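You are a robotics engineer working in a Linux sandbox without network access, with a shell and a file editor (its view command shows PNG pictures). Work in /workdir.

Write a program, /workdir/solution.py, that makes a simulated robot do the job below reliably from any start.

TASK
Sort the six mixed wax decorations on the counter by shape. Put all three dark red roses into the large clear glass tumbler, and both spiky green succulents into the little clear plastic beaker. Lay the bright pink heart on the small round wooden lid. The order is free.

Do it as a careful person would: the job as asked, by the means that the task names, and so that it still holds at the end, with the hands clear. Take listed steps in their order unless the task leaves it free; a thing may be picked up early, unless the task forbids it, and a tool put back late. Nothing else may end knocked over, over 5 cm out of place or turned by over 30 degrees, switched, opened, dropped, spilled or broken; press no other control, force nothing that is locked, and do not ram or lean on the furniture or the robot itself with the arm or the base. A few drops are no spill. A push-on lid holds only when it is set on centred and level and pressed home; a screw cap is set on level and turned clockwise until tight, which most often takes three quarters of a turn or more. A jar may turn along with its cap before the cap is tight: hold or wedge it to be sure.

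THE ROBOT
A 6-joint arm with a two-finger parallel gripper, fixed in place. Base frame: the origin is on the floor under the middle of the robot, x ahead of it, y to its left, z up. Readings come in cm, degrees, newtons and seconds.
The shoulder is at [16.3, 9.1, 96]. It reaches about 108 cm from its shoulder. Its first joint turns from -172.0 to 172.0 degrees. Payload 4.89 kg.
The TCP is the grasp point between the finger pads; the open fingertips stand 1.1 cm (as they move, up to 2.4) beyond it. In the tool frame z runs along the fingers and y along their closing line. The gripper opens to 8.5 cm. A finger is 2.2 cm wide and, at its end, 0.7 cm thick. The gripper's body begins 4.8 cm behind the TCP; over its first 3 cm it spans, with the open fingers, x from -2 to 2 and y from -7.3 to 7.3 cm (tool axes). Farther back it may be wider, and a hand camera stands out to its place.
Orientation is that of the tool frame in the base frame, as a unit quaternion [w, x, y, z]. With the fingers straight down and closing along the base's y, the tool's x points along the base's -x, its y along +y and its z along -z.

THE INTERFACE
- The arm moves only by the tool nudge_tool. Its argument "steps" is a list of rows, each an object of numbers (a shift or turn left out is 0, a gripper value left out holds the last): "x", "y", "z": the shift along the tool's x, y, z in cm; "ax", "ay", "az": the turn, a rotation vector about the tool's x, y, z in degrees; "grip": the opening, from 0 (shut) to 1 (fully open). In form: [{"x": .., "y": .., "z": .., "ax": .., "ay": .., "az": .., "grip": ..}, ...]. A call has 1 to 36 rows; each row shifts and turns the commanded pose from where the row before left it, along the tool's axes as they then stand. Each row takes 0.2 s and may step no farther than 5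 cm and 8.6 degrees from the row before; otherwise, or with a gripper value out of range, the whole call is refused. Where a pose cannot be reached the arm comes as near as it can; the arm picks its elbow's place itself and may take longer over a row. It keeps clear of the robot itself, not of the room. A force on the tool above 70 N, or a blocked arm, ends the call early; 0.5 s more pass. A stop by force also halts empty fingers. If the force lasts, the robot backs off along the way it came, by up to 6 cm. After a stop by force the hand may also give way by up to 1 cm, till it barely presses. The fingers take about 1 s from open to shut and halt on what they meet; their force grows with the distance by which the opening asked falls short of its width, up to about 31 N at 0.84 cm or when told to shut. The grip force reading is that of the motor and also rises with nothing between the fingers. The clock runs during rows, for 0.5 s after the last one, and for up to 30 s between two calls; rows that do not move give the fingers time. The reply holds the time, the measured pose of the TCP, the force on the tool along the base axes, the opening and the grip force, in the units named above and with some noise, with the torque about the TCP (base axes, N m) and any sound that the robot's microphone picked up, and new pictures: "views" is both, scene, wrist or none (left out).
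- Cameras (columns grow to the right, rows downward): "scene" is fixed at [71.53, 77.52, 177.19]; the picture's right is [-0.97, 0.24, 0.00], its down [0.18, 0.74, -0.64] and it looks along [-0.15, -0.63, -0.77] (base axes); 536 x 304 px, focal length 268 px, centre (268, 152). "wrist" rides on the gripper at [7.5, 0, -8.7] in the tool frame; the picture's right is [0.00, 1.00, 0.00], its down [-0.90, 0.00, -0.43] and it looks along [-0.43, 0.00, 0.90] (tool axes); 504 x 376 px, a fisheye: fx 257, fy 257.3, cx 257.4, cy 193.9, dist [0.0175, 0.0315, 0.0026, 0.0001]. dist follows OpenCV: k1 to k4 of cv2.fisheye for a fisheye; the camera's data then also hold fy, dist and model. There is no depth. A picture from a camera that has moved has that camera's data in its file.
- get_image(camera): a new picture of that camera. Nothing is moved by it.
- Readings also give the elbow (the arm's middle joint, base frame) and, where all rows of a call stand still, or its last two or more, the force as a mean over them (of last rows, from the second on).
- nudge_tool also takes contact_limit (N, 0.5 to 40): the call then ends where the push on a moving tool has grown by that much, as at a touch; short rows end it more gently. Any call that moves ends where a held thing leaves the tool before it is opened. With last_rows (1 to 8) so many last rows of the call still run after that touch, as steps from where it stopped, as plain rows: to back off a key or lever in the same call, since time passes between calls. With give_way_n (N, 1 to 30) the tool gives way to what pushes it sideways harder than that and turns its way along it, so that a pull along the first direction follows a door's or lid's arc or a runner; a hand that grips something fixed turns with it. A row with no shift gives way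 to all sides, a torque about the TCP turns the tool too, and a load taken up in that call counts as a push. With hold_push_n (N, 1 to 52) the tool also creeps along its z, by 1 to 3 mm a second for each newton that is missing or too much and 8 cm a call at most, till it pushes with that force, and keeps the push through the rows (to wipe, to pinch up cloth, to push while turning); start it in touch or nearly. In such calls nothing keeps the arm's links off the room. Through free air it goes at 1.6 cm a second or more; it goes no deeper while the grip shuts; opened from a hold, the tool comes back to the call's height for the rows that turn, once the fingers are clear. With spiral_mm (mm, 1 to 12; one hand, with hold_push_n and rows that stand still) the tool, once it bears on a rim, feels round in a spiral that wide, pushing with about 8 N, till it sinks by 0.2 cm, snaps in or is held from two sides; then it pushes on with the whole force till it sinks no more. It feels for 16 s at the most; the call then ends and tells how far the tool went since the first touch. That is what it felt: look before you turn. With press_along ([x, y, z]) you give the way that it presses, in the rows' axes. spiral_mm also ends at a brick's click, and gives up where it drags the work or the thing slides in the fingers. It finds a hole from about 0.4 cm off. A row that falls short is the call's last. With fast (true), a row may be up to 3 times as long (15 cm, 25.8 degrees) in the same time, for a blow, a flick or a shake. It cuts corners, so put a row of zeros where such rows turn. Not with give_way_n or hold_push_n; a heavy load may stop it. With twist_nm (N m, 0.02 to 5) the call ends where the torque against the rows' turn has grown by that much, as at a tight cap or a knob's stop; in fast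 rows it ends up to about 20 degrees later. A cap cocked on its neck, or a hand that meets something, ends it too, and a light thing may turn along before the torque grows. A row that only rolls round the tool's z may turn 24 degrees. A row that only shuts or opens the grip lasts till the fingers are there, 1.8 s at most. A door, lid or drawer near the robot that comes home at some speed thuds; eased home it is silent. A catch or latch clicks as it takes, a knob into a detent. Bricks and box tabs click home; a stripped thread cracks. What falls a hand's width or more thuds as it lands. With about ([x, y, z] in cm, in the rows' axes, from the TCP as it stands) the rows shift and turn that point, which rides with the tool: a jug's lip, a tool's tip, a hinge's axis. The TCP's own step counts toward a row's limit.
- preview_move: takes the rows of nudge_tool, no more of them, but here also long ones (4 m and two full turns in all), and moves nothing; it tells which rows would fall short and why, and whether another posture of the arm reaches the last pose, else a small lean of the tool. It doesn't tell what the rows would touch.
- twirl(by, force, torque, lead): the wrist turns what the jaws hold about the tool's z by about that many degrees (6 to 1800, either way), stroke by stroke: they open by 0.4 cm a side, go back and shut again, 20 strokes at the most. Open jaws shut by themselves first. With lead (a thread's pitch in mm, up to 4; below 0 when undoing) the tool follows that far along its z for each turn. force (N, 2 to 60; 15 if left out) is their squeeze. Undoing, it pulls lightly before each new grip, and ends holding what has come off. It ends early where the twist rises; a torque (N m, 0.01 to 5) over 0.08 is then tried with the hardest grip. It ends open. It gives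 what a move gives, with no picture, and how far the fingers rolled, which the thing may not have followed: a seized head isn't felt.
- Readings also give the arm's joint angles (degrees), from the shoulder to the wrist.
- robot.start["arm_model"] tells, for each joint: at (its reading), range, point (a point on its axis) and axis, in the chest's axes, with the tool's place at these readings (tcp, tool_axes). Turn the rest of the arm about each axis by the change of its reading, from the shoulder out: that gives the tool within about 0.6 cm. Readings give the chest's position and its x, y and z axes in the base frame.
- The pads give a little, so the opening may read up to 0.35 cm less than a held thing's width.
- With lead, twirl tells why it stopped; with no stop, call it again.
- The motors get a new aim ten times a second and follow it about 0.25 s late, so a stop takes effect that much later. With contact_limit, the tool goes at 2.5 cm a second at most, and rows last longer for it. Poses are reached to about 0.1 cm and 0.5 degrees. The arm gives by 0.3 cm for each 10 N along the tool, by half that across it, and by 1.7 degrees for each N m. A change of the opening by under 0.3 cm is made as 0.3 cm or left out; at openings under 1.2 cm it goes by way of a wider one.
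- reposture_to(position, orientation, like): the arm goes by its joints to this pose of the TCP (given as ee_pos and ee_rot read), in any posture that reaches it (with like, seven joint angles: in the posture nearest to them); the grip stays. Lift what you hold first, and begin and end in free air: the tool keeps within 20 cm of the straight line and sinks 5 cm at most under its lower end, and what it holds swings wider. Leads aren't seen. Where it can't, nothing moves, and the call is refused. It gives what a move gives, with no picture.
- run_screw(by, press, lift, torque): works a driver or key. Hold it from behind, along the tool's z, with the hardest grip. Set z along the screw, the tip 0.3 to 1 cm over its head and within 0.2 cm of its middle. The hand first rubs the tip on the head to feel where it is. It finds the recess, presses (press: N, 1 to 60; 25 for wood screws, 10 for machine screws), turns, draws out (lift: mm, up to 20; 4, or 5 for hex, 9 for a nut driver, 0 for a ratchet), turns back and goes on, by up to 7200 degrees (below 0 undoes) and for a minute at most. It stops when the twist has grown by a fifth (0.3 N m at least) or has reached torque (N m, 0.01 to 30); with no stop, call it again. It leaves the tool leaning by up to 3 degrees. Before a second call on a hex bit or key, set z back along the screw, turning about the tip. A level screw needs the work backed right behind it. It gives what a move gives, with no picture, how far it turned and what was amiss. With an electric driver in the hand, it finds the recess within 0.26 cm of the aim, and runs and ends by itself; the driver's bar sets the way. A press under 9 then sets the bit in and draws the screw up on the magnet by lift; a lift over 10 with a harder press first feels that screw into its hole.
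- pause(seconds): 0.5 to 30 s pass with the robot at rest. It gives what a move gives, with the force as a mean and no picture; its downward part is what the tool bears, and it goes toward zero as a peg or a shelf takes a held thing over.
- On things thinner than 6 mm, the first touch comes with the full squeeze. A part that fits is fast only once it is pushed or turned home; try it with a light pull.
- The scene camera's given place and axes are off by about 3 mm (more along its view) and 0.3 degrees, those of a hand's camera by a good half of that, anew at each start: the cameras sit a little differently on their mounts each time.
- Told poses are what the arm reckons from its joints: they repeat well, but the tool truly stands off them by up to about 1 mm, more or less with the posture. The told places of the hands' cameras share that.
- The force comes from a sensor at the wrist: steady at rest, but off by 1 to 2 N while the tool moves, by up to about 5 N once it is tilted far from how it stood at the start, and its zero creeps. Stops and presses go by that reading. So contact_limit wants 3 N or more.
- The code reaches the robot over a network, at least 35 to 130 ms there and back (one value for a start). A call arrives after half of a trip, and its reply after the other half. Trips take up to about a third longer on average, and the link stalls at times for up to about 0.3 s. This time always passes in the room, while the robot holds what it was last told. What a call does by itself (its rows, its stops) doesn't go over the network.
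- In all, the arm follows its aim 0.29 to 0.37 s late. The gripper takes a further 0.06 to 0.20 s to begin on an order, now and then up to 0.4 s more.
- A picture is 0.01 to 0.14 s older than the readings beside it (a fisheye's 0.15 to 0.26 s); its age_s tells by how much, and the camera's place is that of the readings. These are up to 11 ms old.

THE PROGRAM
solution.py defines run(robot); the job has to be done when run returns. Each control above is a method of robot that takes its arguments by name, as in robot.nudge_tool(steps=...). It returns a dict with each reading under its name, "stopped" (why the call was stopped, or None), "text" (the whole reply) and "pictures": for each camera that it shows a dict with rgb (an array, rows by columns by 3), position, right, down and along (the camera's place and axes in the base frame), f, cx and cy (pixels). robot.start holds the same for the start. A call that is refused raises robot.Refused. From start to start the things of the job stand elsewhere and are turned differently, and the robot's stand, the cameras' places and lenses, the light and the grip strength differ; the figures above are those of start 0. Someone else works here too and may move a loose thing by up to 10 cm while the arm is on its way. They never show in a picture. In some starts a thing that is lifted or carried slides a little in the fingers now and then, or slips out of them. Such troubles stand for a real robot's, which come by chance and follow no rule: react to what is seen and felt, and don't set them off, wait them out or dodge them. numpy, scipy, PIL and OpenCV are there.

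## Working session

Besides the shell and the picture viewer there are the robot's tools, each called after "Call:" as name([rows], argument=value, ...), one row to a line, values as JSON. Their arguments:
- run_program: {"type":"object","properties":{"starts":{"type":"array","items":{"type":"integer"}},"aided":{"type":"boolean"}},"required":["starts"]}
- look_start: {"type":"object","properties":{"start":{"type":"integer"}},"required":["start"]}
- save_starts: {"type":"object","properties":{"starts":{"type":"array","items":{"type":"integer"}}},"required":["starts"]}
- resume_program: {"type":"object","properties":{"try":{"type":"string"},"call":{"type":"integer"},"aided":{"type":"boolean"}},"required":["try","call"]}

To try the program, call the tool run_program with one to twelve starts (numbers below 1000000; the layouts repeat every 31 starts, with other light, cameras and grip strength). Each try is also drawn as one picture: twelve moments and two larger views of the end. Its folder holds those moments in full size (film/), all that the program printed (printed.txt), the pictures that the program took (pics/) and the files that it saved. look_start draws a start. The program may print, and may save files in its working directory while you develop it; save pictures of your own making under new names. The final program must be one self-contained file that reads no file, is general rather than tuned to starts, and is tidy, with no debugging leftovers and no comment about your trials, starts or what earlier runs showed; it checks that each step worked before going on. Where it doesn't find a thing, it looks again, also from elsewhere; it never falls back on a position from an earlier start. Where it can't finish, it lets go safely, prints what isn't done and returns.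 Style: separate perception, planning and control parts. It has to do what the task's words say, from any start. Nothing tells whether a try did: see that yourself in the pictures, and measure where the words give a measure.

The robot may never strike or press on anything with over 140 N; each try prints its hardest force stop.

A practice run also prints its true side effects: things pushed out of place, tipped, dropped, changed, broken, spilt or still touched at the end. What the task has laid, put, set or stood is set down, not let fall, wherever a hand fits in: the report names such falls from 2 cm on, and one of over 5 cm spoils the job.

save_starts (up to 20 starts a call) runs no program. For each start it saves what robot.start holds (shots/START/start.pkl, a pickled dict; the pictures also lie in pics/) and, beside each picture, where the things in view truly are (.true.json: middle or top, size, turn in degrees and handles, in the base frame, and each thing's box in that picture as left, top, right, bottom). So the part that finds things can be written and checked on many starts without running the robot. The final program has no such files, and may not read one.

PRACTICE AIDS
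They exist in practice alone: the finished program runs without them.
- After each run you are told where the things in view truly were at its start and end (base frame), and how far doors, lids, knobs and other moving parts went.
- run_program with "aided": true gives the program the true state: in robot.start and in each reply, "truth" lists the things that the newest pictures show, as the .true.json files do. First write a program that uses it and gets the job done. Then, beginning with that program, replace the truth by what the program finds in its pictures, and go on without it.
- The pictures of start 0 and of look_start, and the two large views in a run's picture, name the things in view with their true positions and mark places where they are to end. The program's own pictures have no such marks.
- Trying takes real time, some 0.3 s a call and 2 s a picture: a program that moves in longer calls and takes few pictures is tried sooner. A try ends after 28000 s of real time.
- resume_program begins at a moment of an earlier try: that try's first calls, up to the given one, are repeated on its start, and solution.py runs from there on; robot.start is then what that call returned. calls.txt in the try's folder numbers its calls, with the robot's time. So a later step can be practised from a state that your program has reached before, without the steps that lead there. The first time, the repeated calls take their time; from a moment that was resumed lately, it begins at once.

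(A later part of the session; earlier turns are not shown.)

Call:
run_program(starts=[1,2,4,6,8,9,10,13,16,17,21,30], aided=true)

```text
start 1: the program ran to its end; ended at 29 s after 13 calls; force stops 0; side effects: none; picture: runs/009_start1/film.png
truly, at the start (base frame, cm): wax rose middle [59.5, 37.5, 93.0], turned 58.0 degrees; candle glass middle [68.5, 0.7, 95.6], turned -2.0 degrees; wax rose middle [64.1, 24.4, 93.0], turned -90.0 degrees; wax rose middle [54.1, 31.1, 92.9], turned 57.0 degrees; wax succulent middle [57.7, 24.4, 93.2], turned -90.0 degrees; plastic beaker middle [54.4, -3.5, 94.2], turned -156.0 degrees; wax succulent middle [64.6, 28.8, 93.1], turned 98.0 degrees; wax heart middle [58.5, 28.8, 92.7], turned -2.0 degrees; wooden candle lid middle [68.8, 53.9, 91.7], turned -17.0 degrees
truly, at the end (base frame, cm): wax rose middle [59.5, 37.5, 93.0], turned 58.0 degrees; candle glass middle [69.6, 7.3, 95.6], turned -2.0 degrees; wax rose middle [64.1, 24.4, 93.0], turned -90.0 degrees; wax rose middle [54.1, 31.1, 92.9], turned 57.0 degrees; wax succulent middle [57.7, 24.4, 93.2], turned -90.0 degrees; plastic beaker middle [54.4, -3.5, 94.2], turned -156.0 degrees; wax succulent middle [64.6, 28.8, 93.1], turned 98.0 degrees; wax heart middle [58.5, 28.8, 92.7], turned -2.0 degrees; wooden candle lid middle [68.8, 53.9, 91.7], turned -17.0 degrees; soy wax slab middle [76.2, 75.6, 96.4], turned -93.0 degrees; soy wax slab middle [76.2, 75.6, 92.8], turned -82.0 degrees; number two cork trivet middle [60.9, 30.0, 91.5], turned -90.0 degrees; candle wick middle [90.2, 30.2, 97.3], turned -10.0 degrees; candle wick middle [88.7, 28.4, 97.3], turned 30.0 degrees; wick tin middle [90.3, 28.6, 94.0], turned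 -90.0 degrees; candle wick middle [91.9, 28.6, 97.3], turned -50.0 degrees
survey 2.7 [ 52.72  25.35 120.  ] [-0.04  0.05  0.  ] 0.22 [12.6, -2.5, 0.0, 87.1, 94.2, 87.1, -15.8] None
survey 5.2 [ 42.23  44.69 120.  ] [-0.01  0.02  0.01] 0.24 [36.5, 3.9, 0.0, 80.6, 93.9, 87.6, -14.4] None
survey 8.9 [ 63.21   6.01 120.  ] [-0.06 -0.08 -0.15] 0.3 [-8.6, 3.7, 0.0, 81.0, 94.2, 87.6, -14.4] None
candle glass 11.0 [ 68.5   0.7 109. ] [-0.01  0.06 -0.01] 0.42 [-11.8, 16.2, 0.0, 79.1, 95.6, 89.7, -12.5] None
candle glass 12.7 [ 68.5   0.7 104.5] [-0.02 -0.04  0.04] 0.26 [-11.9, 17.3, 0.0, 84.2, 101.3, 89.8, -12.5] None
up 14.4 [ 68.5   0.7 109. ] [0.   0.03 0.02] 0.38 [-11.6, 16.4, 0.0, 78.7, 95.2, 90.2, -11.9] None
plastic beaker 16.5 [ 54.4  -3.5 108. ] [ 0.03 -0.04 -0.04] 0.19 [-20.2, -2.6, 0.0, 101.8, 99.0, 89.9, -16.0] None
plastic beaker 18.2 [ 54.4  -3.5 102. ] [-0.01  0.06  0.01] 0.19 [-20.2, -0.7, 0.0, 108.9, 108.0, 89.9, -15.9] None
up 19.9 [ 54.4  -3.5 109. ] [-0.01 -0.03 -0.01] 0.69 [-20.1, -3.2, 0.0, 101.0, 98.2, 90.2, -16.3] None
trivet 23.0 [ 59.75  29.17 108.  ] [ 0.14 -0.01  0.15] 0.63 [15.6, 14.8, 0.0, 82.2, 96.9, 89.4, -12.6] None
heart 24.7 [ 58.5  28.8 104. ] [ 0.03 -0.01  0.03] 0.36 [15.9, 13.9, 0.0, 89.4, 103.4, 90.4, -12.7] None
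up 26.4 [ 58.5  28.8 109. ] [-0.03 -0.03  0.03] 0.26 [15.8, 12.6, 0.0, 83.7, 96.5, 89.9, -12.9] None
lid 29.0 [ 68.8  53.9 107. ] [-0.03  0.01 -0.09] 0.43 [30.1, 33.8, 0.0, 65.8, 123.9, 85.8, -9.6] None

start 2: the program ran to its end; ended at 30 s after 13 calls; force stops 0; side effects: none; picture: runs/009_start2/film.png
truly, at the start (base frame, cm): wax rose middle [58.5, 9.3, 93.0], turned -90.0 degrees; candle glass middle [52.3, -10.5, 95.6], turned -13.0 degrees; wax rose middle [61.9, 14.2, 93.0], turned -67.0 degrees; wax rose middle [68.2, 14.9, 92.9], turned -90.0 degrees; wax succulent middle [66.0, 3.0, 93.2], turned -115.0 degrees; plastic beaker middle [81.8, -8.7, 94.2], turned 136.0 degrees; wax succulent middle [68.3, 10.0, 93.1], turned -178.0 degrees; wax heart middle [62.8, 8.1, 92.7], turned 84.0 degrees; wooden candle lid middle [64.3, 50.9, 91.7], turned 2.0 degrees
truly, at the end (base frame, cm): wax rose middle [58.5, 9.3, 93.0], turned -90.0 degrees; candle glass middle [52.3, -10.5, 95.6], turned -13.0 degrees; wax rose middle [61.9, 14.2, 93.0], turned -67.0 degrees; wax rose middle [68.2, 14.9, 92.9], turned -90.0 degrees; wax succulent middle [66.0, 3.0, 93.2], turned -115.0 degrees; plastic beaker middle [81.8, -8.7, 94.2], turned 136.0 degrees; wax succulent middle [68.3, 10.0, 93.1], turned -178.0 degrees; wax heart middle [62.8, 8.1, 92.7], turned 84.0 degrees; wooden candle lid middle [64.3, 50.9, 91.7], turned 2.0 degrees; soy wax slab middle [80.3, 54.9, 96.4], turned -93.0 degrees; soy wax slab middle [80.3, 54.9, 92.8], turned -82.0 degrees; candle wick middle [90.2, 25.2, 97.3], turned -10.0 degrees; candle wick middle [88.7, 23.4, 97.3], turned 30.0 degrees; wick tin middle [90.3, 23.6, 94.0], turned -90.0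 degrees; candle wick middle [91.9, 23.6, 97.3], turned -50.0 degrees; candle wick middle [90.3, 22.0, 97.3], turned -90.0 degrees
survey 2.7 [ 56.4    8.57 120.  ] [-0.03 -0.01 -0.03] 0.3 [-7.0, -5.4, 0.0, 89.9, 94.2, 87.0, -16.6] None
survey 5.2 [ 52.71  30.26 120.  ] [ 0.1   0.03 -0.02] 0.44 [17.8, 1.3, 0.0, 83.3, 94.1, 87.4, -14.6] None
survey 8.9 [ 60.09 -13.11 120.  ] [0.06 0.01 0.11] 0.1 [-28.6, 1.2, 0.0, 83.3, 94.2, 87.5, -14.8] None
candle glass 11.0 [ 52.3 -10.5 109. ] [ 0.04 -0.04 -0.02] 0.35 [-29.2, -4.6, 0.0, 102.2, 97.9, 90.0, -16.5] None
candle glass 12.7 [ 52.3 -10.5 104.5] [-0.03  0.02  0.02] 0.12 [-29.2, -3.4, 0.0, 107.7, 104.5, 89.9, -16.5] None
up 14.4 [ 52.3 -10.5 109. ] [ 0.06 -0.03  0.  ] 0.47 [-29.0, -4.1, 0.0, 101.7, 97.2, 90.3, -16.3] None
plastic beaker 17.3 [ 81.8  -8.7 108. ] [-0.01  0.05  0.08] 0.44 [-17.6, 28.0, 0.0, 68.9, 112.0, 87.1, -10.7] None
plastic beaker 19.0 [ 81.8  -8.7 102. ] [-0.06 -0.01  0.02] 0.32 [-16.7, 37.8, 0.0, 57.0, 94.7, 89.9, -10.2] None
up 20.7 [ 81.8  -8.7 109. ] [-0.02 -0.01 -0.01] 0.3 [-17.5, 28.1, 0.0, 67.3, 110.2, 87.4, -10.7] None
trivet 23.4 [ 64.28   9.92 108.  ] [-0.03 -0.05  0.08] 0.15 [-3.5, 11.9, 0.0, 85.9, 97.7, 89.9, -13.3] None
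heart 25.1 [ 62.8   8.1 104. ] [0.04 0.09 0.  ] 0.26 [-5.4, 10.6, 0.0, 93.5, 104.0, 89.8, -13.5] None
up 26.8 [ 62.8   8.1 109. ] [ 0.   -0.07 -0.01] 0.33 [-5.4, 9.2, 0.0, 87.8, 97.2, 90.2, -13.5] None
lid 30.3 [ 64.3  50.9 107. ] [0.1  0.08 0.06] 0.33 [30.2, 30.3, 0.0, 66.7, 111.6, 87.0, -10.3] None

start 4: the program crashed; ended at 31 s after 13 calls; force stops 0; side effects: none; picture: runs/009_start4/film.png
truly, at the start (base frame, cm): wax rose middle [71.7, 10.5, 93.0], turned 167.0 degrees; candle glass middle [73.1, -24.9, 95.6], turned 119.0 degrees; wax rose middle [76.3, 15.8, 93.0], turned 21.0 degrees; wax rose middle [73.8, 21.0, 92.9], turned 149.0 degrees; wax succulent middle [66.8, 10.3, 93.2], turned -90.0 degrees; plastic beaker middle [85.6, 6.5, 94.2], turned 145.0 degrees; wax succulent middle [71.2, 15.4, 93.1], turned -87.0 degrees; wax heart middle [65.3, 20.6, 92.7], turned -170.0 degrees; wooden candle lid middle [59.1, 52.5, 91.7], turned -145.0 degrees
truly, at the end (base frame, cm): candle glass middle [73.1, -24.9, 95.6], turned 119.0 degrees; wax rose middle [73.8, 21.0, 92.9], turned 149.0 degrees; plastic beaker middle [85.6, 6.5, 94.2], turned 145.0 degrees; wax heart middle [65.3, 20.6, 92.7], turned -170.0 degrees; wooden candle lid middle [59.1, 52.5, 91.7], turned -145.0 degrees; soy wax slab middle [85.3, 61.5, 96.4], turned -93.0 degrees; soy wax slab middle [85.3, 61.5, 92.8], turned -82.0 degrees; top wax counter drawer middle [78.1, 72.4, 77.9], slid to 0.0 (shut 0.0, open 47.5); number two cork trivet middle [70.0, 15.9, 91.5], turned -90.0 degrees; candle wick middle [93.7, 28.4, 97.3], turned 30.0 degrees; candle wick middle [95.2, 30.2, 97.3], turned -10.0 degrees
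truly, parts that move: top wax counter drawer slides from 0 (shut) to 475 (open) mm: 0 at the start, 0 to 0 on the way, 0 at the end
survey 3.0 [ 63.07  13.73 120.  ] [-0.    0.   -0.07] 0.34 [-0.7, 5.4, 0.0, 79.0, 93.9, 87.5, -13.8] None
survey 5.5 [ 57.93  35.12 120.  ] [-0.13 -0.01  0.02] 0.41 [20.8, 10.8, 0.0, 72.8, 93.4, 87.7, -13.4] None
survey 9.2 [ 68.22  -7.66 120.  ] [-0.08 -0.04 -0.02] 0.24 [-20.3, 10.9, 0.0, 72.6, 93.3, 87.7, -12.9] None
candle glass 11.7 [ 73.1 -24.9 109. ] [-0.01  0.01 -0.03] 0.21 [-31.5, 26.7, 0.0, 65.8, 97.3, 89.0, -10.9] None
candle glass 13.4 [ 73.1 -24.9 104.5] [0.01 0.02 0.04] 0.46 [-31.1, 29.9, 0.0, 66.1, 96.3, 90.1, -11.1] None
up 15.1 [ 73.1 -24.9 109. ] [ 0.03 -0.01  0.04] 0.38 [-31.4, 26.8, 0.0, 65.5, 97.0, 89.2, -10.9] None
plastic beaker 18.2 [ 85.6   6.5 108. ] [-0.08 -0.01  0.05] 0.41 [-6.5, 29.0, 0.0, 72.0, 125.8, 85.0, -10.0] None
plastic beaker 20.2 [ 85.6   6.5 102. ] [ 0.05 -0.03 -0.02] 0.27 [-5.0, 44.2, 0.0, 46.2, 90.3, 90.2, -9.5] None
up 22.3 [ 85.6   6.5 109. ] [-0.02  0.04  0.04] 0.37 [-6.5, 28.9, 0.0, 70.4, 123.8, 85.0, -10.1] None
trivet 24.6 [ 70.85  15.6  108.  ] [-0.01 -0.07  0.01] 0.36 [2.0, 22.4, 0.0, 72.2, 94.8, 90.3, -11.6] None
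heart 26.5 [ 65.3  20.6 104. ] [ 0.    0.07 -0.06] 0.3 [6.9, 18.0, 0.0, 84.2, 101.9, 90.1, -12.1] None
up 28.2 [ 65.3  20.6 109. ] [ 0.   -0.11  0.02] 0.39 [6.6, 16.7, 0.0, 78.4, 95.2, 89.8, -12.9] None
lid 31.2 [ 59.1  52.5 107. ] [0.02 0.04 0.  ] 0.34 [33.9, 30.2, 0.0, 64.2, 101.6, 88.6, -10.5] None
Traceback (most recent call last):
  File "solution.py", line 110, in run
    p=get('wooden candle lid')[0].copy(); p[2]=107; upd(look(a,p,auto(p),'lid'))
                                                    ~~~^^^^^^^^^^^^^^^^^^^^^^^^^
  File "solution.py", line 93, in upd
    for t in rep['truth']: K[(t['name'],tuple(t['size']))]=np.array(t['centre'])
                                              ~^^^^^^^^
KeyError: 'size'

start 6: the program crashed; ended at 31 s after 13 calls; force stops 0; side effects: none; picture: runs/009_start6/film.png
truly, at the start (base frame, cm): wax rose middle [69.9, 29.3, 93.0], turned -69.0 degrees; candle glass middle [73.3, 10.7, 95.6], turned -166.0 degrees; wax rose middle [74.6, 30.7, 93.0], turned 97.0 degrees; wax rose middle [76.2, 36.0, 92.9], turned -116.0 degrees; wax succulent middle [71.8, 24.4, 93.2], turned -90.0 degrees; plastic beaker middle [77.0, -11.7, 94.2], turned 167.0 degrees; wax succulent middle [80.5, 30.1, 93.1], turned 167.0 degrees; wax heart middle [71.8, 35.6, 92.7], turned -90.0 degrees; wooden candle lid middle [64.1, 73.9, 91.7], turned -103.0 degrees
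truly, at the end (base frame, cm): wax rose middle [69.9, 29.3, 93.0], turned -69.0 degrees; candle glass middle [73.3, 10.7, 95.6], turned -166.0 degrees; wax rose middle [74.6, 30.7, 93.0], turned 97.0 degrees; wax rose middle [76.2, 36.0, 92.9], turned -116.0 degrees; wax succulent middle [71.8, 24.4, 93.2], turned -90.0 degrees; plastic beaker middle [77.0, -11.7, 94.2], turned 167.0 degrees; wax succulent middle [80.5, 30.1, 93.1], turned 167.0 degrees; wax heart middle [71.8, 35.6, 92.7], turned -90.0 degrees; wooden candle lid middle [64.1, 73.9, 91.7], turned -103.0 degrees; soy wax slab middle [90.3, 75.6, 96.4], turned -93.0 degrees; soy wax slab middle [90.3, 75.6, 92.8], turned -82.0 degrees; top wax counter drawer middle [73.1, 72.4, 77.9], slid to 0.0 (shut 0.0, open 47.5); second wax counter drawer middle [73.1, 72.4, 63.5], slid to 0.0 (shut 0.0, open 47.5)
truly, parts that move: top wax counter drawer slides from 0 (shut) to 475 (open) mm: 0 at the start, 0 to 0 on the way, 0 at the end; second wax counter drawer slides from 0 (shut) to 475 (open) mm: 0 at the start, 0 to 0 on the way, 0 at the end
survey 3.7 [ 66.85  27.7  120.  ] [-0.02  0.08 -0.02] 0.35 [12.1, 17.2, 0.0, 64.6, 91.5, 87.6, -12.0] None
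survey 6.2 [ 57.74  47.72 120.  ] [-0.07 -0.02 -0.09] 0.32 [31.2, 22.7, 0.0, 57.2, 89.6, 88.4, -11.4] None
survey 9.9 [ 75.97   7.68 120.  ] [ 0.18  0.06 -0.1 ] 0.49 [-5.5, 22.9, 0.0, 57.0, 89.6, 87.7, -12.0] None
candle glass 11.8 [ 73.3  10.7 109. ] [ 0.02 -0.02 -0.02] 0.26 [-2.3, 24.6, 0.0, 67.5, 92.0, 90.1, -11.1] None
candle glass 13.4 [ 73.3  10.7 104.5] [-0.02  0.01  0.03] 0.26 [-2.2, 25.1, 0.0, 73.3, 98.4, 90.1, -11.0] None
up 15.2 [ 73.3  10.7 109. ] [0. 0. 0.] 0.44 [-2.4, 24.4, 0.0, 67.8, 92.4, 89.7, -11.7] None
plastic beaker 17.6 [ 77.  -11.7 108. ] [-0.06 -0.05  0.12] 0.18 [-20.4, 27.1, 0.0, 66.5, 98.6, 89.2, -11.0] None
plastic beaker 19.3 [ 77.  -11.7 102. ] [0.07 0.04 0.02] 0.12 [-20.1, 31.2, 0.0, 67.8, 99.0, 89.9, -10.7] None
up 21.0 [ 77.  -11.7 109. ] [-0.08  0.03 -0.03] 0.1 [-20.4, 27.0, 0.0, 65.5, 97.5, 89.0, -11.0] None
trivet 24.5 [ 74.13  31.02 108.  ] [ 0.02 -0.02 -0.07] 0.22 [13.4, 27.5, 0.0, 68.8, 108.5, 87.7, -10.7] None
heart 26.2 [ 71.8  35.6 104. ] [-0.03 -0.03 -0.07] 0.24 [18.1, 35.2, 0.0, 58.5, 93.5, 90.1, -10.4] None
up 27.9 [ 71.8  35.6 109. ] [ 0.01 -0.02  0.03] 0.09 [17.5, 28.5, 0.0, 64.7, 103.2, 88.2, -10.9] None
lid 31.2 [ 64.1  73.9 107. ] [-0.07  0.02 -0.14] 0.1 [42.7, 54.5, 0.0, 29.8, 109.0, 86.3, -8.3] None
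Traceback (most recent call last):
  File "solution.py", line 110, in run
    p=get('wooden candle lid')[0].copy(); p[2]=107; upd(look(a,p,auto(p),'lid'))
                                                    ~~~^^^^^^^^^^^^^^^^^^^^^^^^^
  File "solution.py", line 93, in upd
    for t in rep['truth']: K[(t['name'],tuple(t['size']))]=np.array(t['centre'])
                                              ~^^^^^^^^
KeyError: 'size'

start 8: the program crashed; ended at 32 s after 13 calls; force stops 0; side effects: none; picture: runs/009_start8/film.png
truly, at the start (base frame, cm): wax rose middle [71.5, 25.1, 93.0], turned 127.0 degrees; candle glass middle [70.8, -22.9, 95.6], turned -74.0 degrees; wax rose middle [77.4, 21.7, 93.0], turned -44.0 degrees; wax succulent middle [71.9, 19.4, 93.2], turned -90.0 degrees; plastic beaker middle [92.4, 7.9, 94.2], turned -140.0 degrees; wax succulent middle [78.7, 26.3, 93.1], turned 2.0 degrees; wax heart middle [71.9, 30.6, 92.7], turned -90.0 degrees; wooden candle lid middle [79.0, 50.9, 91.7], turned -77.0 degrees
truly, at the end (base frame, cm): wax rose middle [71.5, 25.1, 93.0], turned 127.0 degrees; candle glass middle [70.8, -22.9, 95.6], turned -74.0 degrees; wax rose middle [77.4, 21.7, 93.0], turned -44.0 degrees; wax rose middle [77.9, 31.5, 92.9], turned 113.0 degrees; wax succulent middle [71.9, 19.4, 93.2], turned -90.0 degrees; plastic beaker middle [92.4, 7.9, 94.2], turned -140.0 degrees; wax succulent middle [78.7, 26.3, 93.1], turned 2.0 degrees; wax heart middle [71.9, 30.6, 92.7], turned -90.0 degrees; wooden candle lid middle [79.0, 50.9, 91.7], turned -77.0 degrees; soy wax slab middle [90.4, 70.6, 96.4], turned -93.0 degrees; soy wax slab middle [90.4, 70.6, 92.8], turned -82.0 degrees; number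 two cork trivet middle [75.1, 25.0, 91.5], turned -90.0 degrees; candle wick middle [95.2, 25.2, 97.3], turned -10.0 degrees; candle wick middle [93.7, 23.4, 97.3], turned 30.0 degrees; top wax counter drawer middle [78.1, 67.4, 77.9], slid to 0.0 (shut 0.0, open 47.5); candle wick middle [96.9, 23.6, 97.3], turned -50.0 degrees
truly, parts that move: top wax counter drawer slides from 0 (shut) to 475 (open) mm: 0 at the start, 0 to 0 on the way, 0 at the end
survey 3.3 [ 66.75  21.91 120.  ] [-0.01 -0.01 -0.02] 0.19 [7.0, 13.7, 0.0, 69.2, 92.8, 87.9, -12.6] None
survey 5.8 [ 59.29  42.6  120.  ] [0.04 0.05 0.03] 0.11 [26.6, 19.3, 0.0, 61.8, 91.0, 88.0, -11.8] None
survey 9.5 [ 74.22   1.21 120.  ] [ 0.01 -0.02 -0.18] 0.04 [-11.1, 19.2, 0.0, 62.2, 91.2, 87.9, -11.9] None
candle glass 12.2 [ 70.8 -22.9 109. ] [-0.02  0.02  0.03] 0.28 [-30.7, 25.5, 0.0, 66.1, 91.4, 90.1, -11.3] None
candle glass 13.9 [ 70.8 -22.9 104.5] [0.   0.01 0.03] 0.28 [-30.7, 26.1, 0.0, 71.9, 97.8, 90.1, -11.3] None
up 15.6 [ 70.8 -22.9 109. ] [-0.02  0.01  0.  ] 0.62 [-30.9, 25.1, 0.0, 66.9, 92.3, 89.6, -11.0] None
plastic beaker 18.9 [ 92.4   7.9 108. ] [-0.06  0.08 -0.06] 0.33 [-5.0, 37.7, 0.0, 60.6, 127.6, 85.0, -8.9] None
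plastic beaker 21.1 [ 92.4   7.9 102. ] [ 0.02 -0.03  0.02] 0.17 [-3.9, 54.6, 0.0, 28.7, 88.4, 89.2, -9.1] None
up 23.2 [ 92.4   7.9 109. ] [ 0.02  0.04 -0.03] 0.27 [-5.4, 35.9, 0.0, 64.8, 135.1, 83.7, -8.7] None
trivet 25.9 [ 74.28  24.62 108.  ] [-0.11 -0.14 -0.03] 0.29 [8.7, 26.6, 0.0, 68.3, 102.3, 88.7, -11.3] None
heart 27.6 [ 71.9  30.6 104. ] [0.03 0.09 0.05] 0.4 [14.3, 31.8, 0.0, 63.8, 95.7, 89.8, -10.3] None
up 29.3 [ 71.9  30.6 109. ] [ 0.   -0.04 -0.04] 0.49 [13.7, 26.9, 0.0, 66.3, 100.3, 88.5, -11.5] None
lid 31.8 [ 79.   50.9 107. ] [0.1  0.04 0.02] 0.15 [25.1, 43.9, 0.0, 48.8, 117.5, 86.1, -8.8] None
Traceback (most recent call last):
  File "solution.py", line 110, in run
    p=get('wooden candle lid')[0].copy(); p[2]=107; upd(look(a,p,auto(p),'lid'))
                                                    ~~~^^^^^^^^^^^^^^^^^^^^^^^^^
  File "solution.py", line 93, in upd
    for t in rep['truth']: K[(t['name'],tuple(t['size']))]=np.array(t['centre'])
                                              ~^^^^^^^^
KeyError: 'size'

start 9: the program ran to its end; ended at 27 s after 13 calls; force stops 0; side effects: none; picture: runs/009_start9/film.png
truly, at the start (base frame, cm): wax rose middle [67.2, 12.9, 93.0], turned 170.0 degrees; candle glass middle [71.7, -8.5, 95.6], turned 93.0 degrees; wax rose middle [75.7, 7.0, 93.0], turned -121.0 degrees; wax rose middle [70.8, 17.7, 92.9], turned -2.0 degrees; wax succulent middle [68.4, 4.9, 93.2], turned -150.0 degrees; plastic beaker middle [76.6, -19.0, 94.2], turned 82.0 degrees; wax succulent middle [76.5, 11.9, 93.1], turned -90.0 degrees; wax heart middle [66.8, 17.5, 92.7], turned -90.0 degrees; wooden candle lid middle [73.0, 35.7, 91.7], turned 154.0 degrees; number two cork trivet middle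 [70.0, 11.9, 91.5], turned -90.0 degrees
truly, at the end (base frame, cm): wax rose middle [67.2, 12.9, 93.0], turned 170.0 degrees; candle glass middle [66.1, -13.6, 95.6], turned 91.0 degrees; wax rose middle [75.7, 7.0, 93.0], turned -121.0 degrees; wax rose middle [70.8, 17.7, 92.9], turned -2.0 degrees; wax succulent middle [68.4, 4.9, 93.2], turned -150.0 degrees; plastic beaker middle [76.6, -19.0, 94.2], turned 82.0 degrees; wax succulent middle [76.5, 11.9, 93.1], turned -90.0 degrees; wax heart middle [66.8, 17.5, 92.7], turned -90.0 degrees; wooden candle lid middle [73.0, 35.7, 91.7], turned 154.0 degrees; candle wick middle [95.3, 27.0, 97.3], turned -90.0 degrees; wick tin middle [95.3, 28.6, 94.0], turned -90.0 degrees; soy wax slab middle [85.3, 57.5, 96.4], turned -93.0 degrees; number two cork trivet middle [70.0, 11.9, 91.5], turned -90.0 degrees; soy wax slab middle [85.3, 57.5, 92.8], turned -82.0 degrees
survey 2.3 [ 63.03  10.53 120.  ] [-0.03  0.03 -0.01] 0.03 [-3.9, 4.3, 0.0, 80.2, 94.1, 87.6, -14.2] None
survey 4.7 [ 59.04  32.17 120.  ] [ 0.01 -0.01 -0.05] 0.07 [17.9, 10.1, 0.0, 73.6, 93.5, 87.8, -13.1] None
survey 8.2 [ 67.03 -11.1  120.  ] [ 0.06 -0.06  0.01] 0.19 [-23.8, 10.2, 0.0, 73.4, 93.3, 87.7, -13.4] None
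candle glass 10.2 [ 71.7  -8.5 109. ] [-0.01  0.06  0.02] 0.24 [-19.0, 21.6, 0.0, 71.9, 93.7, 90.0, -11.5] None
candle glass 11.9 [ 71.7  -8.5 104.5] [0.02 0.04 0.03] 0.35 [-19.1, 22.5, 0.0, 77.1, 99.5, 89.8, -11.6] None
up 13.5 [ 71.7  -8.5 109. ] [0.01 0.   0.02] 0.48 [-19.0, 22.0, 0.0, 71.1, 92.8, 90.2, -11.5] None
plastic beaker 15.4 [ 76.6 -19.  108. ] [ 0.01  0.02 -0.01] 0.56 [-26.0, 27.4, 0.0, 67.2, 102.3, 88.8, -11.2] None
plastic beaker 17.0 [ 76.6 -19.  102. ] [0.01 0.02 0.02] 0.28 [-25.7, 32.8, 0.0, 65.3, 98.2, 89.8, -10.4] None
up 18.6 [ 76.6 -19.  109. ] [-0.01 -0.02  0.07] 0.36 [-26.1, 27.6, 0.0, 65.1, 99.8, 88.7, -10.8] None
trivet 21.5 [ 70.9   11.98 108.  ] [-0.03  0.02 -0.12] 0.26 [-1.2, 21.3, 0.0, 73.8, 95.4, 90.0, -11.6] None
heart 23.1 [ 66.8  17.5 104. ] [ 0.02 -0.01  0.07] 0.22 [3.8, 18.5, 0.0, 83.4, 102.0, 90.0, -12.3] None
up 24.8 [ 66.8  17.5 109. ] [ 0.01 -0.01 -0.01] 0.22 [3.8, 17.5, 0.0, 77.5, 95.0, 90.0, -12.3] None
lid 27.0 [ 73.   35.7 107. ] [ 0.01 -0.01  0.09] 0.38 [16.9, 28.0, 0.0, 70.2, 112.8, 87.0, -10.5] None

start 10: the program ran to its end; ended at 31 s after 13 calls; force stops 0; side effects: none; picture: runs/009_start10/film.png
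truly, at the start (base frame, cm): wax rose middle [73.4, 20.0, 93.0], turned -90.0 degrees; candle glass middle [87.6, -22.5, 95.6], turned -7.0 degrees; wax rose middle [82.9, 12.8, 93.0], turned -56.0 degrees; wax rose middle [78.5, 19.8, 92.9], turned 146.0 degrees; wax succulent middle [76.7, 14.4, 93.2], turned -90.0 degrees; plastic beaker middle [84.9, 0.1, 94.2], turned -64.0 degrees; wax succulent middle [85.4, 20.5, 93.1], turned 43.0 degrees; wax heart middle [81.0, 27.0, 92.7], turned -85.0 degrees; wooden candle lid middle [67.7, 50.3, 91.7], turned 81.0 degrees
truly, at the end (base frame, cm): wax rose middle [73.4, 20.0, 93.0], turned -90.0 degrees; candle glass middle [87.6, -22.5, 95.6], turned -7.0 degrees; wax rose middle [82.9, 12.8, 93.0], turned -56.0 degrees; wax succulent middle [76.7, 14.4, 93.2], turned -90.0 degrees; plastic beaker middle [84.9, 0.1, 94.2], turned -64.0 degrees; wax succulent middle [85.4, 20.5, 93.1], turned 43.0 degrees; wax heart middle [81.0, 27.0, 92.7], turned -85.0 degrees; wooden candle lid middle [67.7, 50.3, 91.7], turned 81.0 degrees; soy wax slab middle [95.2, 65.6, 96.4], turned -93.0 degrees; soy wax slab middle [95.2, 65.6, 92.8], turned -82.0 degrees; number two cork trivet middle [79.9, 20.0, 91.5], turned -90.0 degrees
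survey 3.4 [ 71.91  17.08 120.  ] [-0.01 -0.03 -0.02] 0.21 [2.4, 19.1, 0.0, 62.1, 90.8, 87.9, -12.0] None
survey 5.9 [ 66.39  38.37 120.  ] [0.   0.09 0.  ] 0.09 [21.0, 24.6, 0.0, 54.4, 88.9, 88.0, -11.2] None
survey 9.5 [ 77.42  -4.22 120.  ] [-0.08 -0.04  0.02] 0.22 [-14.9, 24.4, 0.0, 54.7, 89.0, 88.0, -11.2] None
candle glass 11.9 [ 87.6 -22.5 109. ] [0.09 0.01 0.05] 0.3 [-26.3, 32.8, 0.0, 69.9, 137.4, 83.8, -8.9] None
candle glass 14.2 [ 87.6 -22.5 104.5] [-0.03 -0.02  0.06] 0.25 [-24.7, 52.7, 0.0, 27.7, 82.9, 89.6, -9.4] None
up 16.4 [ 87.6 -22.5 109. ] [ 0.04  0.04 -0.05] 0.42 [-26.3, 32.9, 0.0, 69.6, 136.7, 83.9, -9.1] None
plastic beaker 18.9 [8.49e+01 1.00e-01 1.08e+02] [ 0.12  0.01 -0.03] 0.23 [-11.0, 28.9, 0.0, 71.0, 122.1, 85.7, -10.0] None
plastic beaker 20.7 [8.49e+01 1.00e-01 1.02e+02] [0.   0.01 0.05] 0.22 [-9.7, 42.3, 0.0, 49.5, 91.7, 90.1, -9.5] None
up 22.5 [8.49e+01 1.00e-01 1.09e+02] [-0.02 -0.07 -0.05] 0.31 [-11.1, 28.5, 0.0, 70.1, 120.7, 85.6, -10.6] None
trivet 24.8 [ 79.65  19.08 108.  ] [0.07 0.05 0.01] 0.43 [3.6, 28.2, 0.0, 68.5, 111.2, 87.3, -10.2] None
heart 26.6 [ 81.  27. 104.] [-0.1   0.04 -0.02] 0.23 [10.2, 43.5, 0.0, 44.6, 88.3, 90.1, -9.6] None
up 28.6 [ 81.  27. 109.] [ 0.08 -0.06 -0.03] 0.1 [8.6, 28.8, 0.0, 70.7, 124.1, 85.1, -10.2] None
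lid 31.3 [ 67.7  50.3 107. ] [-0.09 -0.03  0.  ] 0.32 [28.3, 29.9, 0.0, 70.7, 122.7, 86.0, -10.4] None

start 13: the program ran to its end; ended at 30 s after 13 calls; force stops 0; side effects: none; picture: runs/009_start13/film.png
truly, at the start (base frame, cm): wax rose middle [67.3, 20.4, 93.0], turned -164.0 degrees; candle glass middle [57.2, -1.8, 95.6], turned -19.0 degrees; wax rose middle [76.5, 19.6, 93.0], turned 156.0 degrees; wax rose middle [74.0, 30.6, 92.9], turned -90.0 degrees; wax succulent middle [72.3, 25.4, 93.2], turned 6.0 degrees; plastic beaker middle [66.6, 4.8, 94.2], turned 84.0 degrees; wax succulent middle [77.3, 25.0, 93.1], turned -90.0 degrees; wax heart middle [64.8, 28.5, 92.7], turned 5.0 degrees; wooden candle lid middle [63.7, 42.3, 91.7], turned -163.0 degrees
truly, at the end (base frame, cm): wax rose middle [67.3, 20.4, 93.0], turned -164.0 degrees; candle glass middle [57.2, -1.8, 95.6], turned -19.0 degrees; wax rose middle [76.5, 19.6, 93.0], turned 156.0 degrees; wax rose middle [74.0, 30.6, 92.9], turned -90.0 degrees; wax succulent middle [72.3, 25.4, 93.2], turned 6.0 degrees; plastic beaker middle [66.6, 4.8, 94.2], turned 84.0 degrees; wax succulent middle [77.3, 25.0, 93.1], turned -90.0 degrees; wax heart middle [64.8, 28.5, 92.7], turned 5.0 degrees; wooden candle lid middle [63.7, 42.3, 91.7], turned -163.0 degrees; number two cork trivet middle [70.8, 25.0, 91.5], turned -90.0 degrees; candle wick middle [88.7, 23.4, 97.3], turned 30.0 degrees; candle wick middle [90.2, 25.2, 97.3], turned -10.0 degrees; candle wick middle [90.3, 22.0, 97.3], turned -90.0 degrees; wick tin middle [90.3, 23.6, 94.0], turned -90.0 degrees; candle wick middle [91.9, 23.6, 97.3], turned -50.0 degrees; soy wax slab middle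 [86.1, 70.6, 96.4], turned -93.0 degrees
survey 4.0 [ 64.55  22.09 120.  ] [-0.01  0.05  0.03] 0.2 [7.4, 10.9, 0.0, 72.6, 93.2, 87.5, -13.1] None
survey 6.5 [ 56.78  42.68 120.  ] [-0.05 -0.01 -0.07] 0.25 [27.6, 16.3, 0.0, 65.9, 92.0, 87.9, -12.4] None
survey 10.3 [ 72.32   1.51 120.  ] [-0.03 -0.03  0.09] 0.27 [-11.1, 16.3, 0.0, 65.8, 91.9, 88.0, -12.1] None
candle glass 12.6 [ 57.2  -1.8 109. ] [-0.08  0.01  0.02] 0.31 [-17.2, 0.6, 0.0, 97.2, 97.9, 90.0, -15.3] None
candle glass 14.4 [ 57.2  -1.8 104.5] [ 0.03  0.01 -0.03] 0.46 [-17.3, 2.0, 0.0, 102.4, 104.4, 89.6, -15.4] None
up 16.1 [ 57.2  -1.8 109. ] [0.02 0.03 0.01] 0.52 [-17.0, 1.0, 0.0, 96.6, 97.4, 90.3, -15.1] None
plastic beaker 18.1 [ 66.6   4.8 108. ] [ 0.02 -0.01  0.03] 0.45 [-8.3, 14.1, 0.0, 83.4, 97.7, 89.7, -12.7] None
plastic beaker 19.8 [ 66.6   4.8 102. ] [-0.01 -0.06  0.  ] 0.5 [-8.1, 15.8, 0.0, 90.0, 105.8, 90.4, -12.5] None
up 21.6 [ 66.6   4.8 109. ] [ 0.01 -0.05  0.08] 0.31 [-8.3, 14.1, 0.0, 81.6, 95.5, 89.9, -12.6] None
trivet 24.1 [ 72.03  24.92 108.  ] [-0.08  0.06  0.07] 0.56 [9.6, 26.3, 0.0, 67.1, 96.4, 89.5, -11.2] None
heart 26.1 [ 64.8  28.5 104. ] [-0.02 -0.01  0.  ] 0.36 [13.9, 21.4, 0.0, 79.3, 100.4, 89.8, -12.0] None
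up 27.8 [ 64.8  28.5 109. ] [-0.05 -0.03  0.  ] 0.16 [13.9, 20.3, 0.0, 73.6, 94.0, 89.8, -12.0] None
lid 30.0 [ 63.7  42.3 107. ] [-0.02  0.04 -0.07] 0.1 [25.4, 28.2, 0.0, 65.8, 96.5, 89.6, -10.8] None

start 16: the program ran to its end; ended at 28 s after 13 calls; force stops 0; side effects: none; picture: runs/009_start16/film.png
truly, at the start (base frame, cm): wax rose middle [66.0, 18.5, 93.0], turned 9.0 degrees; candle glass middle [68.3, 0.2, 95.6], turned -98.0 degrees; wax rose middle [72.6, 10.2, 93.0], turned 0.0 degrees; wax rose middle [71.8, 16.2, 92.9], turned -127.0 degrees; wax succulent middle [63.9, 12.9, 93.2], turned -88.0 degrees; plastic beaker middle [68.4, -11.2, 94.2], turned 124.0 degrees; wax succulent middle [77.1, 17.6, 93.1], turned -156.0 degrees; wax heart middle [71.9, 22.2, 92.7], turned -60.0 degrees; wooden candle lid middle [61.6, 36.3, 91.7], turned -30.0 degrees; number two cork trivet middle [70.0, 17.5, 91.5], turned -90.0 degrees
truly, at the end (base frame, cm): wax rose middle [66.0, 18.5, 93.0], turned 9.0 degrees; candle glass middle [68.3, 0.2, 95.6], turned -98.0 degrees; wax rose middle [72.6, 10.2, 93.0], turned 0.0 degrees; wax rose middle [71.8, 16.2, 92.9], turned -127.0 degrees; wax succulent middle [63.9, 12.9, 93.2], turned -88.0 degrees; plastic beaker middle [68.4, -11.2, 94.2], turned 124.0 degrees; wax succulent middle [77.1, 17.6, 93.1], turned -156.0 degrees; wax heart middle [71.9, 22.2, 92.7], turned -60.0 degrees; wooden candle lid middle [61.6, 36.3, 91.7], turned -30.0 degrees; number two cork trivet middle [70.0, 17.5, 91.5], turned -90.0 degrees; candle wick middle [93.7, 23.4, 97.3], turned 30.0 degrees; candle wick middle [95.2, 25.2, 97.3], turned -10.0 degrees; soy wax slab middle [85.3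, 63.1, 96.4], turned -93.0 degrees; candle wick middle [95.3, 22.0, 97.3], turned -90.0 degrees; soy wax slab middle [85.3, 63.1, 92.8], turned -82.0 degrees; wick tin middle [95.3, 23.6, 94.0], turned -90.0 degrees
survey 2.1 [ 62.79  14.31 120.  ] [ 0.06  0.03 -0.03] 0.26 [0.0, 5.2, 0.0, 79.2, 94.2, 87.7, -14.1] None
survey 4.7 [ 57.42  35.64 120.  ] [-0.03  0.01  0.11] 0.55 [21.3, 10.8, 0.0, 72.6, 93.1, 87.4, -12.8] None
survey 8.4 [ 68.17  -7.02 120.  ] [0.19 0.05 0.07] 0.51 [-19.6, 11.0, 0.0, 72.5, 93.4, 87.7, -13.4] None
candle glass 10.5 [ 68.3   0.2 109. ] [0.02 0.02 0.01] 0.44 [-12.2, 16.2, 0.0, 79.0, 95.1, 90.1, -12.0] None
candle glass 12.3 [ 68.3   0.2 104.5] [-0.01 -0.09  0.01] 0.23 [-12.3, 17.1, 0.0, 84.6, 101.6, 90.1, -12.6] None
up 14.0 [ 68.3   0.2 109. ] [-0.02  0.05 -0.04] 0.4 [-12.4, 16.0, 0.0, 79.4, 95.5, 89.6, -12.7] None
plastic beaker 15.9 [ 68.4 -11.2 108. ] [-0.01 -0.05  0.04] 0.3 [-22.3, 17.9, 0.0, 78.2, 96.0, 90.2, -12.1] None
plastic beaker 17.7 [ 68.4 -11.2 102. ] [0.   0.07 0.05] 0.36 [-22.4, 19.1, 0.0, 85.6, 105.0, 89.8, -12.2] None
up 19.5 [ 68.4 -11.2 109. ] [ 0.03  0.   -0.01] 0.36 [-22.3, 17.9, 0.0, 76.7, 94.3, 90.2, -12.1] None
trivet 22.3 [ 70.55  16.27 108.  ] [-0.07 -0.04  0.03] 0.27 [2.5, 22.1, 0.0, 72.5, 94.7, 89.9, -11.9] None
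heart 24.1 [ 71.9  22.2 104. ] [0.01 0.01 0.  ] 0.31 [7.5, 27.2, 0.0, 71.0, 98.2, 89.8, -10.9] None
up 25.8 [ 71.9  22.2 109. ] [-0.03 -0.02  0.03] 0.63 [7.7, 26.6, 0.0, 64.5, 91.2, 90.5, -11.2] None
lid 28.1 [ 61.6  36.3 107. ] [0.03 0.05 0.07] 0.44 [21.4, 22.3, 0.0, 73.6, 95.8, 89.7, -11.5] None

start 17: the program ran to its end; ended at 32 s after 13 calls; force stops 0; side effects: none; picture: runs/009_start17/film.png
truly, at the start (base frame, cm): wax rose middle [70.0, 25.5, 93.0], turned -142.0 degrees; candle glass middle [60.5, 22.1, 95.6], turned -97.0 degrees; wax rose middle [74.5, 30.3, 93.0], turned 84.0 degrees; wax rose middle [77.7, 26.5, 92.9], turned -4.0 degrees; wax succulent middle [72.4, 19.4, 93.2], turned -90.0 degrees; plastic beaker middle [73.8, -1.1, 94.2], turned 169.0 degrees; wax succulent middle [79.3, 20.2, 93.1], turned 103.0 degrees; wax heart middle [80.9, 30.6, 92.7], turned 157.0 degrees; wooden candle lid middle [87.6, 40.8, 91.7], turned 167.0 degrees
truly, at the end (base frame, cm): wax rose middle [70.0, 25.5, 93.0], turned -142.0 degrees; candle glass middle [60.1, 12.4, 95.6], turned -98.0 degrees; wax rose middle [74.5, 30.3, 93.0], turned 84.0 degrees; wax rose middle [77.7, 26.5, 92.9], turned -4.0 degrees; wax succulent middle [72.4, 19.4, 93.2], turned -90.0 degrees; plastic beaker middle [73.8, -1.1, 94.2], turned 169.0 degrees; wax succulent middle [79.3, 20.2, 93.1], turned 103.0 degrees; wax heart middle [80.9, 30.6, 92.7], turned 157.0 degrees; wooden candle lid middle [87.6, 40.8, 91.7], turned 167.0 degrees; candle wick middle [90.2, 25.2, 97.3], turned -10.0 degrees; candle wick middle [88.7, 23.4, 97.3], turned 30.0 degrees; candle wick middle [91.9, 23.6, 97.3], turned -50.0 degrees; candle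 wick middle [90.3, 22.0, 97.3], turned -90.0 degrees; wick tin middle [90.3, 23.6, 94.0], turned -90.0 degrees; number two cork trivet middle [75.6, 25.0, 91.5], turned -90.0 degrees; soy wax slab middle [90.9, 70.6, 96.4], turned -93.0 degrees
survey 3.8 [ 68.28  22.68 120.  ] [-0.03  0.02 -0.04] 0.15 [7.5, 16.2, 0.0, 66.0, 92.0, 87.7, -12.4] None
survey 6.4 [ 60.76  43.35 120.  ] [ 0.01  0.02 -0.03] 0.34 [26.6, 21.9, 0.0, 58.3, 89.9, 87.9, -11.4] None
survey 10.2 [ 75.81   2.01 120.  ] [ 0.17 -0.02  0.14] 0.33 [-10.2, 22.0, 0.0, 57.9, 89.8, 87.8, -11.9] None
candle glass 13.0 [ 60.5  22.1 109. ] [ 0.03  0.05 -0.06] 0.24 [8.9, 11.4, 0.0, 85.3, 96.5, 89.8, -13.2] None
candle glass 14.8 [ 60.5  22.1 104.5] [0.02 0.02 0.01] 0.27 [9.0, 12.3, 0.0, 90.7, 103.2, 90.3, -13.0] None
up 16.6 [ 60.5  22.1 109. ] [-0.03 -0.05  0.  ] 0.26 [8.9, 11.4, 0.0, 85.1, 96.1, 90.0, -13.2] None
plastic beaker 19.4 [ 73.8  -1.1 108. ] [-0.03  0.04  0.04] 0.24 [-12.3, 24.1, 0.0, 69.7, 93.8, 90.1, -11.1] None
plastic beaker 21.2 [ 73.8  -1.1 102. ] [ 0.04  0.03 -0.1 ] 0.43 [-12.4, 25.2, 0.0, 77.1, 102.5, 89.7, -11.6] None
up 23.0 [ 73.8  -1.1 109. ] [0.04 0.05 0.07] 0.26 [-12.3, 24.2, 0.0, 67.9, 91.9, 90.0, -11.5] None
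trivet 25.8 [ 75.8   25.42 108.  ] [ 0.05 -0.01 -0.06] 0.13 [9.0, 28.0, 0.0, 67.1, 105.0, 88.3, -10.8] None
heart 27.8 [ 80.9  30.6 104. ] [ 0.   -0.02 -0.03] 0.07 [12.7, 46.2, 0.0, 39.7, 85.9, 90.0, -9.5] None
up 30.0 [ 80.9  30.6 109. ] [ 0.01 -0.07  0.03] 0.26 [11.2, 29.5, 0.0, 70.8, 127.5, 85.1, -9.7] None
lid 32.2 [ 87.6  40.8 107. ] [-0.1   0.07 -0.01] 0.21 [17.1, 47.9, 0.0, 41.7, 114.3, 85.9, -8.8] None

start 21: the program ran to its end; ended at 31 s after 13 calls; force stops 0; side effects: none; picture: runs/009_start21/film.png
truly, at the start (base frame, cm): wax rose middle [45.6, -47.0, 93.0], turned 40.0 degrees; candle glass middle [31.5, -48.6, 95.6], turned -137.0 degrees; wax rose middle [44.1, -38.4, 93.0], turned 52.0 degrees; wax rose middle [51.3, -36.6, 92.9], turned 126.0 degrees; wax succulent middle [40.2, -41.0, 93.2], turned -135.0 degrees; plastic beaker middle [18.4, -68.7, 94.2], turned 137.0 degrees; wax succulent middle [52.1, -43.8, 93.1], turned -146.0 degrees; wax heart middle [48.1, -33.1, 92.7], turned -135.0 degrees; wooden candle lid middle [75.1, -35.8, 91.7], turned -120.0 degrees
truly, at the end (base frame, cm): wax rose middle [45.6, -47.0, 93.0], turned 40.0 degrees; candle glass middle [31.5, -48.6, 95.6], turned -137.0 degrees; wax rose middle [44.1, -38.4, 93.0], turned 52.0 degrees; wax succulent middle [40.2, -41.0, 93.2], turned -135.0 degrees; plastic beaker middle [18.4, -68.7, 94.2], turned 137.0 degrees; wax succulent middle [52.1, -43.8, 93.1], turned -146.0 degrees; wax heart middle [48.1, -33.1, 92.7], turned -135.0 degrees; wooden candle lid middle [75.1, -35.8, 91.7], turned -120.0 degrees; soy wax slab middle [89.4, -17.9, 96.4], turned -138.0 degrees; candle wick middle [56.9, -49.5, 97.3], turned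 -55.0 degrees; candle wick middle [57.0, -51.8, 97.3], turned -95.0 degrees; soy wax slab middle [89.4, -17.9, 92.8], turned -127.0 degrees; candle wick middle [54.6, -49.7, 97.3], turned -15.0 degrees; wick tin middle [55.8, -50.7, 94.0], turned -135.0 degrees; candle wick middle [54.7, -51.8, 97.3], turned -135.0 degrees; number two cork trivet middle [46.4, -39.3, 91.5], turned -135.0 degrees
survey 3.1 [ 41.18 -34.39 120.  ] [-0.09  0.03  0.02] 0.13 [-61.7, -8.1, 0.0, 92.1, 93.5, 87.0, -17.0] None
survey 5.7 [ 56.56 -18.66 120.  ] [ 0.02  0.03 -0.05] 0.35 [-35.9, -1.3, 0.0, 85.9, 94.0, 87.2, -15.4] None
survey 9.4 [ 25.8  -50.12 120.  ] [ 0.04 -0.08  0.19] 0.56 [-84.1, -1.5, 0.0, 86.0, 94.6, 87.2, -15.8] None
candle glass 11.6 [ 31.5 -48.6 109. ] [ 0.03  0.02 -0.04] 0.44 [-76.3, 6.0, 0.0, 91.5, 97.3, 90.2, -13.7] None
candle glass 13.3 [ 31.5 -48.6 104.5] [ 0.03  0.03 -0.02] 0.33 [-76.6, 7.0, 0.0, 97.0, 103.9, 89.7, -14.4] None
up 15.1 [ 31.5 -48.6 109. ] [-0.08 -0.02  0.05] 0.33 [-76.7, 5.9, 0.0, 91.5, 97.3, 89.7, -14.5] None
plastic beaker 17.6 [ 18.4 -68.7 108. ] [-0.02  0.05  0.02] 0.25 [-90.8, 26.9, 0.0, 65.6, 92.7, 90.2, -10.9] None
plastic beaker 19.3 [ 18.4 -68.7 102. ] [-0.03  0.07  0.09] 0.19 [-90.8, 27.9, 0.0, 72.8, 100.8, 90.2, -10.9] None
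up 21.1 [ 18.4 -68.7 109. ] [-0.01 -0.06 -0.04] 0.19 [-90.8, 27.1, 0.0, 63.9, 91.0, 90.2, -10.9] None
trivet 24.6 [ 46.9  -39.98 108.  ] [-0.03  0.02  0.16] 0.49 [-58.1, 9.1, 0.0, 89.2, 98.3, 89.6, -13.8] None
heart 26.5 [ 48.1 -33.1 104. ] [-0.04  0.02 -0.04] 0.36 [-52.6, 5.4, 0.0, 99.7, 105.0, 90.3, -14.5] None
up 28.3 [ 48.1 -33.1 109. ] [0.05 0.03 0.04] 0.51 [-52.6, 3.9, 0.0, 93.7, 97.9, 89.9, -14.1] None
lid 31.0 [ 75.1 -35.8 107. ] [-0.07  0.08 -0.16] 0.46 [-38.3, 29.6, 0.0, 69.0, 115.4, 86.6, -10.8] None

start 30: the program crashed; ended at 34 s after 13 calls; force stops 0; side effects: none; picture: runs/009_start30/film.png
truly, at the start (base frame, cm): wax rose middle [77.5, 30.9, 93.0], turned 173.0 degrees; candle glass middle [62.1, 18.4, 95.6], turned -160.0 degrees; wax rose middle [83.6, 24.9, 93.0], turned 101.0 degrees; wax rose middle [72.3, 31.1, 92.9], turned -133.0 degrees; wax succulent middle [77.6, 24.3, 93.2], turned 109.0 degrees; plastic beaker middle [81.9, -11.7, 94.2], turned -62.0 degrees; wax succulent middle [83.4, 35.6, 93.1], turned 49.0 degrees; wax heart middle [75.8, 35.6, 92.7], turned -90.0 degrees; wooden candle lid middle [70.9, 70.4, 91.7], turned 50.0 degrees
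truly, at the end (base frame, cm): candle glass middle [62.1, 18.4, 95.6], turned -160.0 degrees; plastic beaker middle [81.9, -11.7, 94.2], turned -62.0 degrees; wax heart middle [75.8, 35.6, 92.7], turned -90.0 degrees; wooden candle lid middle [70.9, 70.4, 91.7], turned 50.0 degrees; soy wax slab middle [94.3, 75.6, 96.4], turned -93.0 degrees; soy wax slab middle [94.3, 75.6, 92.8], turned -82.0 degrees; top wax counter drawer middle [78.1, 72.4, 77.9], slid to 0.0 (shut 0.0, open 47.5); number two cork trivet middle [79.0, 30.0, 91.5], turned -90.0 degrees; second wax counter drawer middle [78.1, 72.4, 63.5], slid to 0.0 (shut 0.0, open 47.5)
truly, parts that move: top wax counter drawer slides from 0 (shut) to 475 (open) mm: 0 at the start, 0 to 0 on the way, 0 at the end; second wax counter drawer slides from 0 (shut) to 475 (open) mm: 0 at the start, 0 to 0 on the way, 0 at the end
survey 4.1 [ 70.99  27.3  120.  ] [ 0.02  0.02 -0.01] 0.21 [11.2, 22.9, 0.0, 56.9, 89.5, 88.1, -11.5] None
survey 6.7 [ 62.47  47.58 120.  ] [0.04 0.08 0.02] 0.34 [29.1, 28.6, 0.0, 48.3, 86.8, 88.2, -10.6] None
survey 10.7 [ 79.51   7.02 120.  ] [ 0.16  0.02 -0.06] 0.22 [-5.7, 28.8, 0.0, 48.2, 86.7, 87.8, -11.0] None
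candle glass 13.2 [ 62.1  18.4 109. ] [ 0.01 -0.07 -0.02] 0.25 [5.1, 11.6, 0.0, 84.8, 96.4, 90.2, -13.1] None
candle glass 15.0 [ 62.1  18.4 104.5] [-0.05  0.04  0.04] 0.28 [5.0, 12.5, 0.0, 90.4, 102.9, 89.8, -13.1] None
up 16.7 [ 62.1  18.4 109. ] [ 0.   -0.06 -0.01] 0.55 [5.1, 11.7, 0.0, 84.8, 96.4, 90.2, -13.5] None
plastic beaker 19.9 [ 81.9 -11.7 108. ] [-0.09 -0.04 -0.08] 0.42 [-19.9, 27.8, 0.0, 70.4, 115.2, 86.7, -10.3] None
plastic beaker 21.9 [ 81.9 -11.7 102. ] [ 0.   -0.03  0.06] 0.12 [-18.9, 38.6, 0.0, 55.8, 94.4, 89.9, -10.2] None
up 23.8 [ 81.9 -11.7 109. ] [-0.03  0.01 -0.01] 0.23 [-19.8, 27.5, 0.0, 69.2, 114.1, 86.8, -10.6] None
trivet 27.4 [ 78.37  30.4  108.  ] [-0.02  0.01  0.02] 0.15 [11.8, 29.2, 0.0, 69.1, 117.8, 86.2, -10.5] None
heart 29.3 [ 75.8  35.6 104. ] [-0.01 -0.02 -0.01] 0.26 [17.1, 41.0, 0.0, 48.8, 90.0, 89.7, -9.9] None
up 31.3 [ 75.8  35.6 109. ] [0.05 0.03 0.  ] 0.3 [16.1, 28.9, 0.0, 68.1, 116.6, 86.6, -10.3] None
lid 34.4 [ 70.9  70.4 107. ] [-0.17  0.01  0.07] 0.25 [38.2, 56.8, 0.0, 26.3, 110.3, 85.6, -8.2] None
Traceback (most recent call last):
  File "solution.py", line 110, in run
    p=get('wooden candle lid')[0].copy(); p[2]=107; upd(look(a,p,auto(p),'lid'))
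                                                    ~~~^^^^^^^^^^^^^^^^^^^^^^^^^
  File "solution.py", line 93, in upd
    for t in rep['truth']: K[(t['name'],tuple(t['size']))]=np.array(t['centre'])
                                              ~^^^^^^^^
KeyError: 'size'
```

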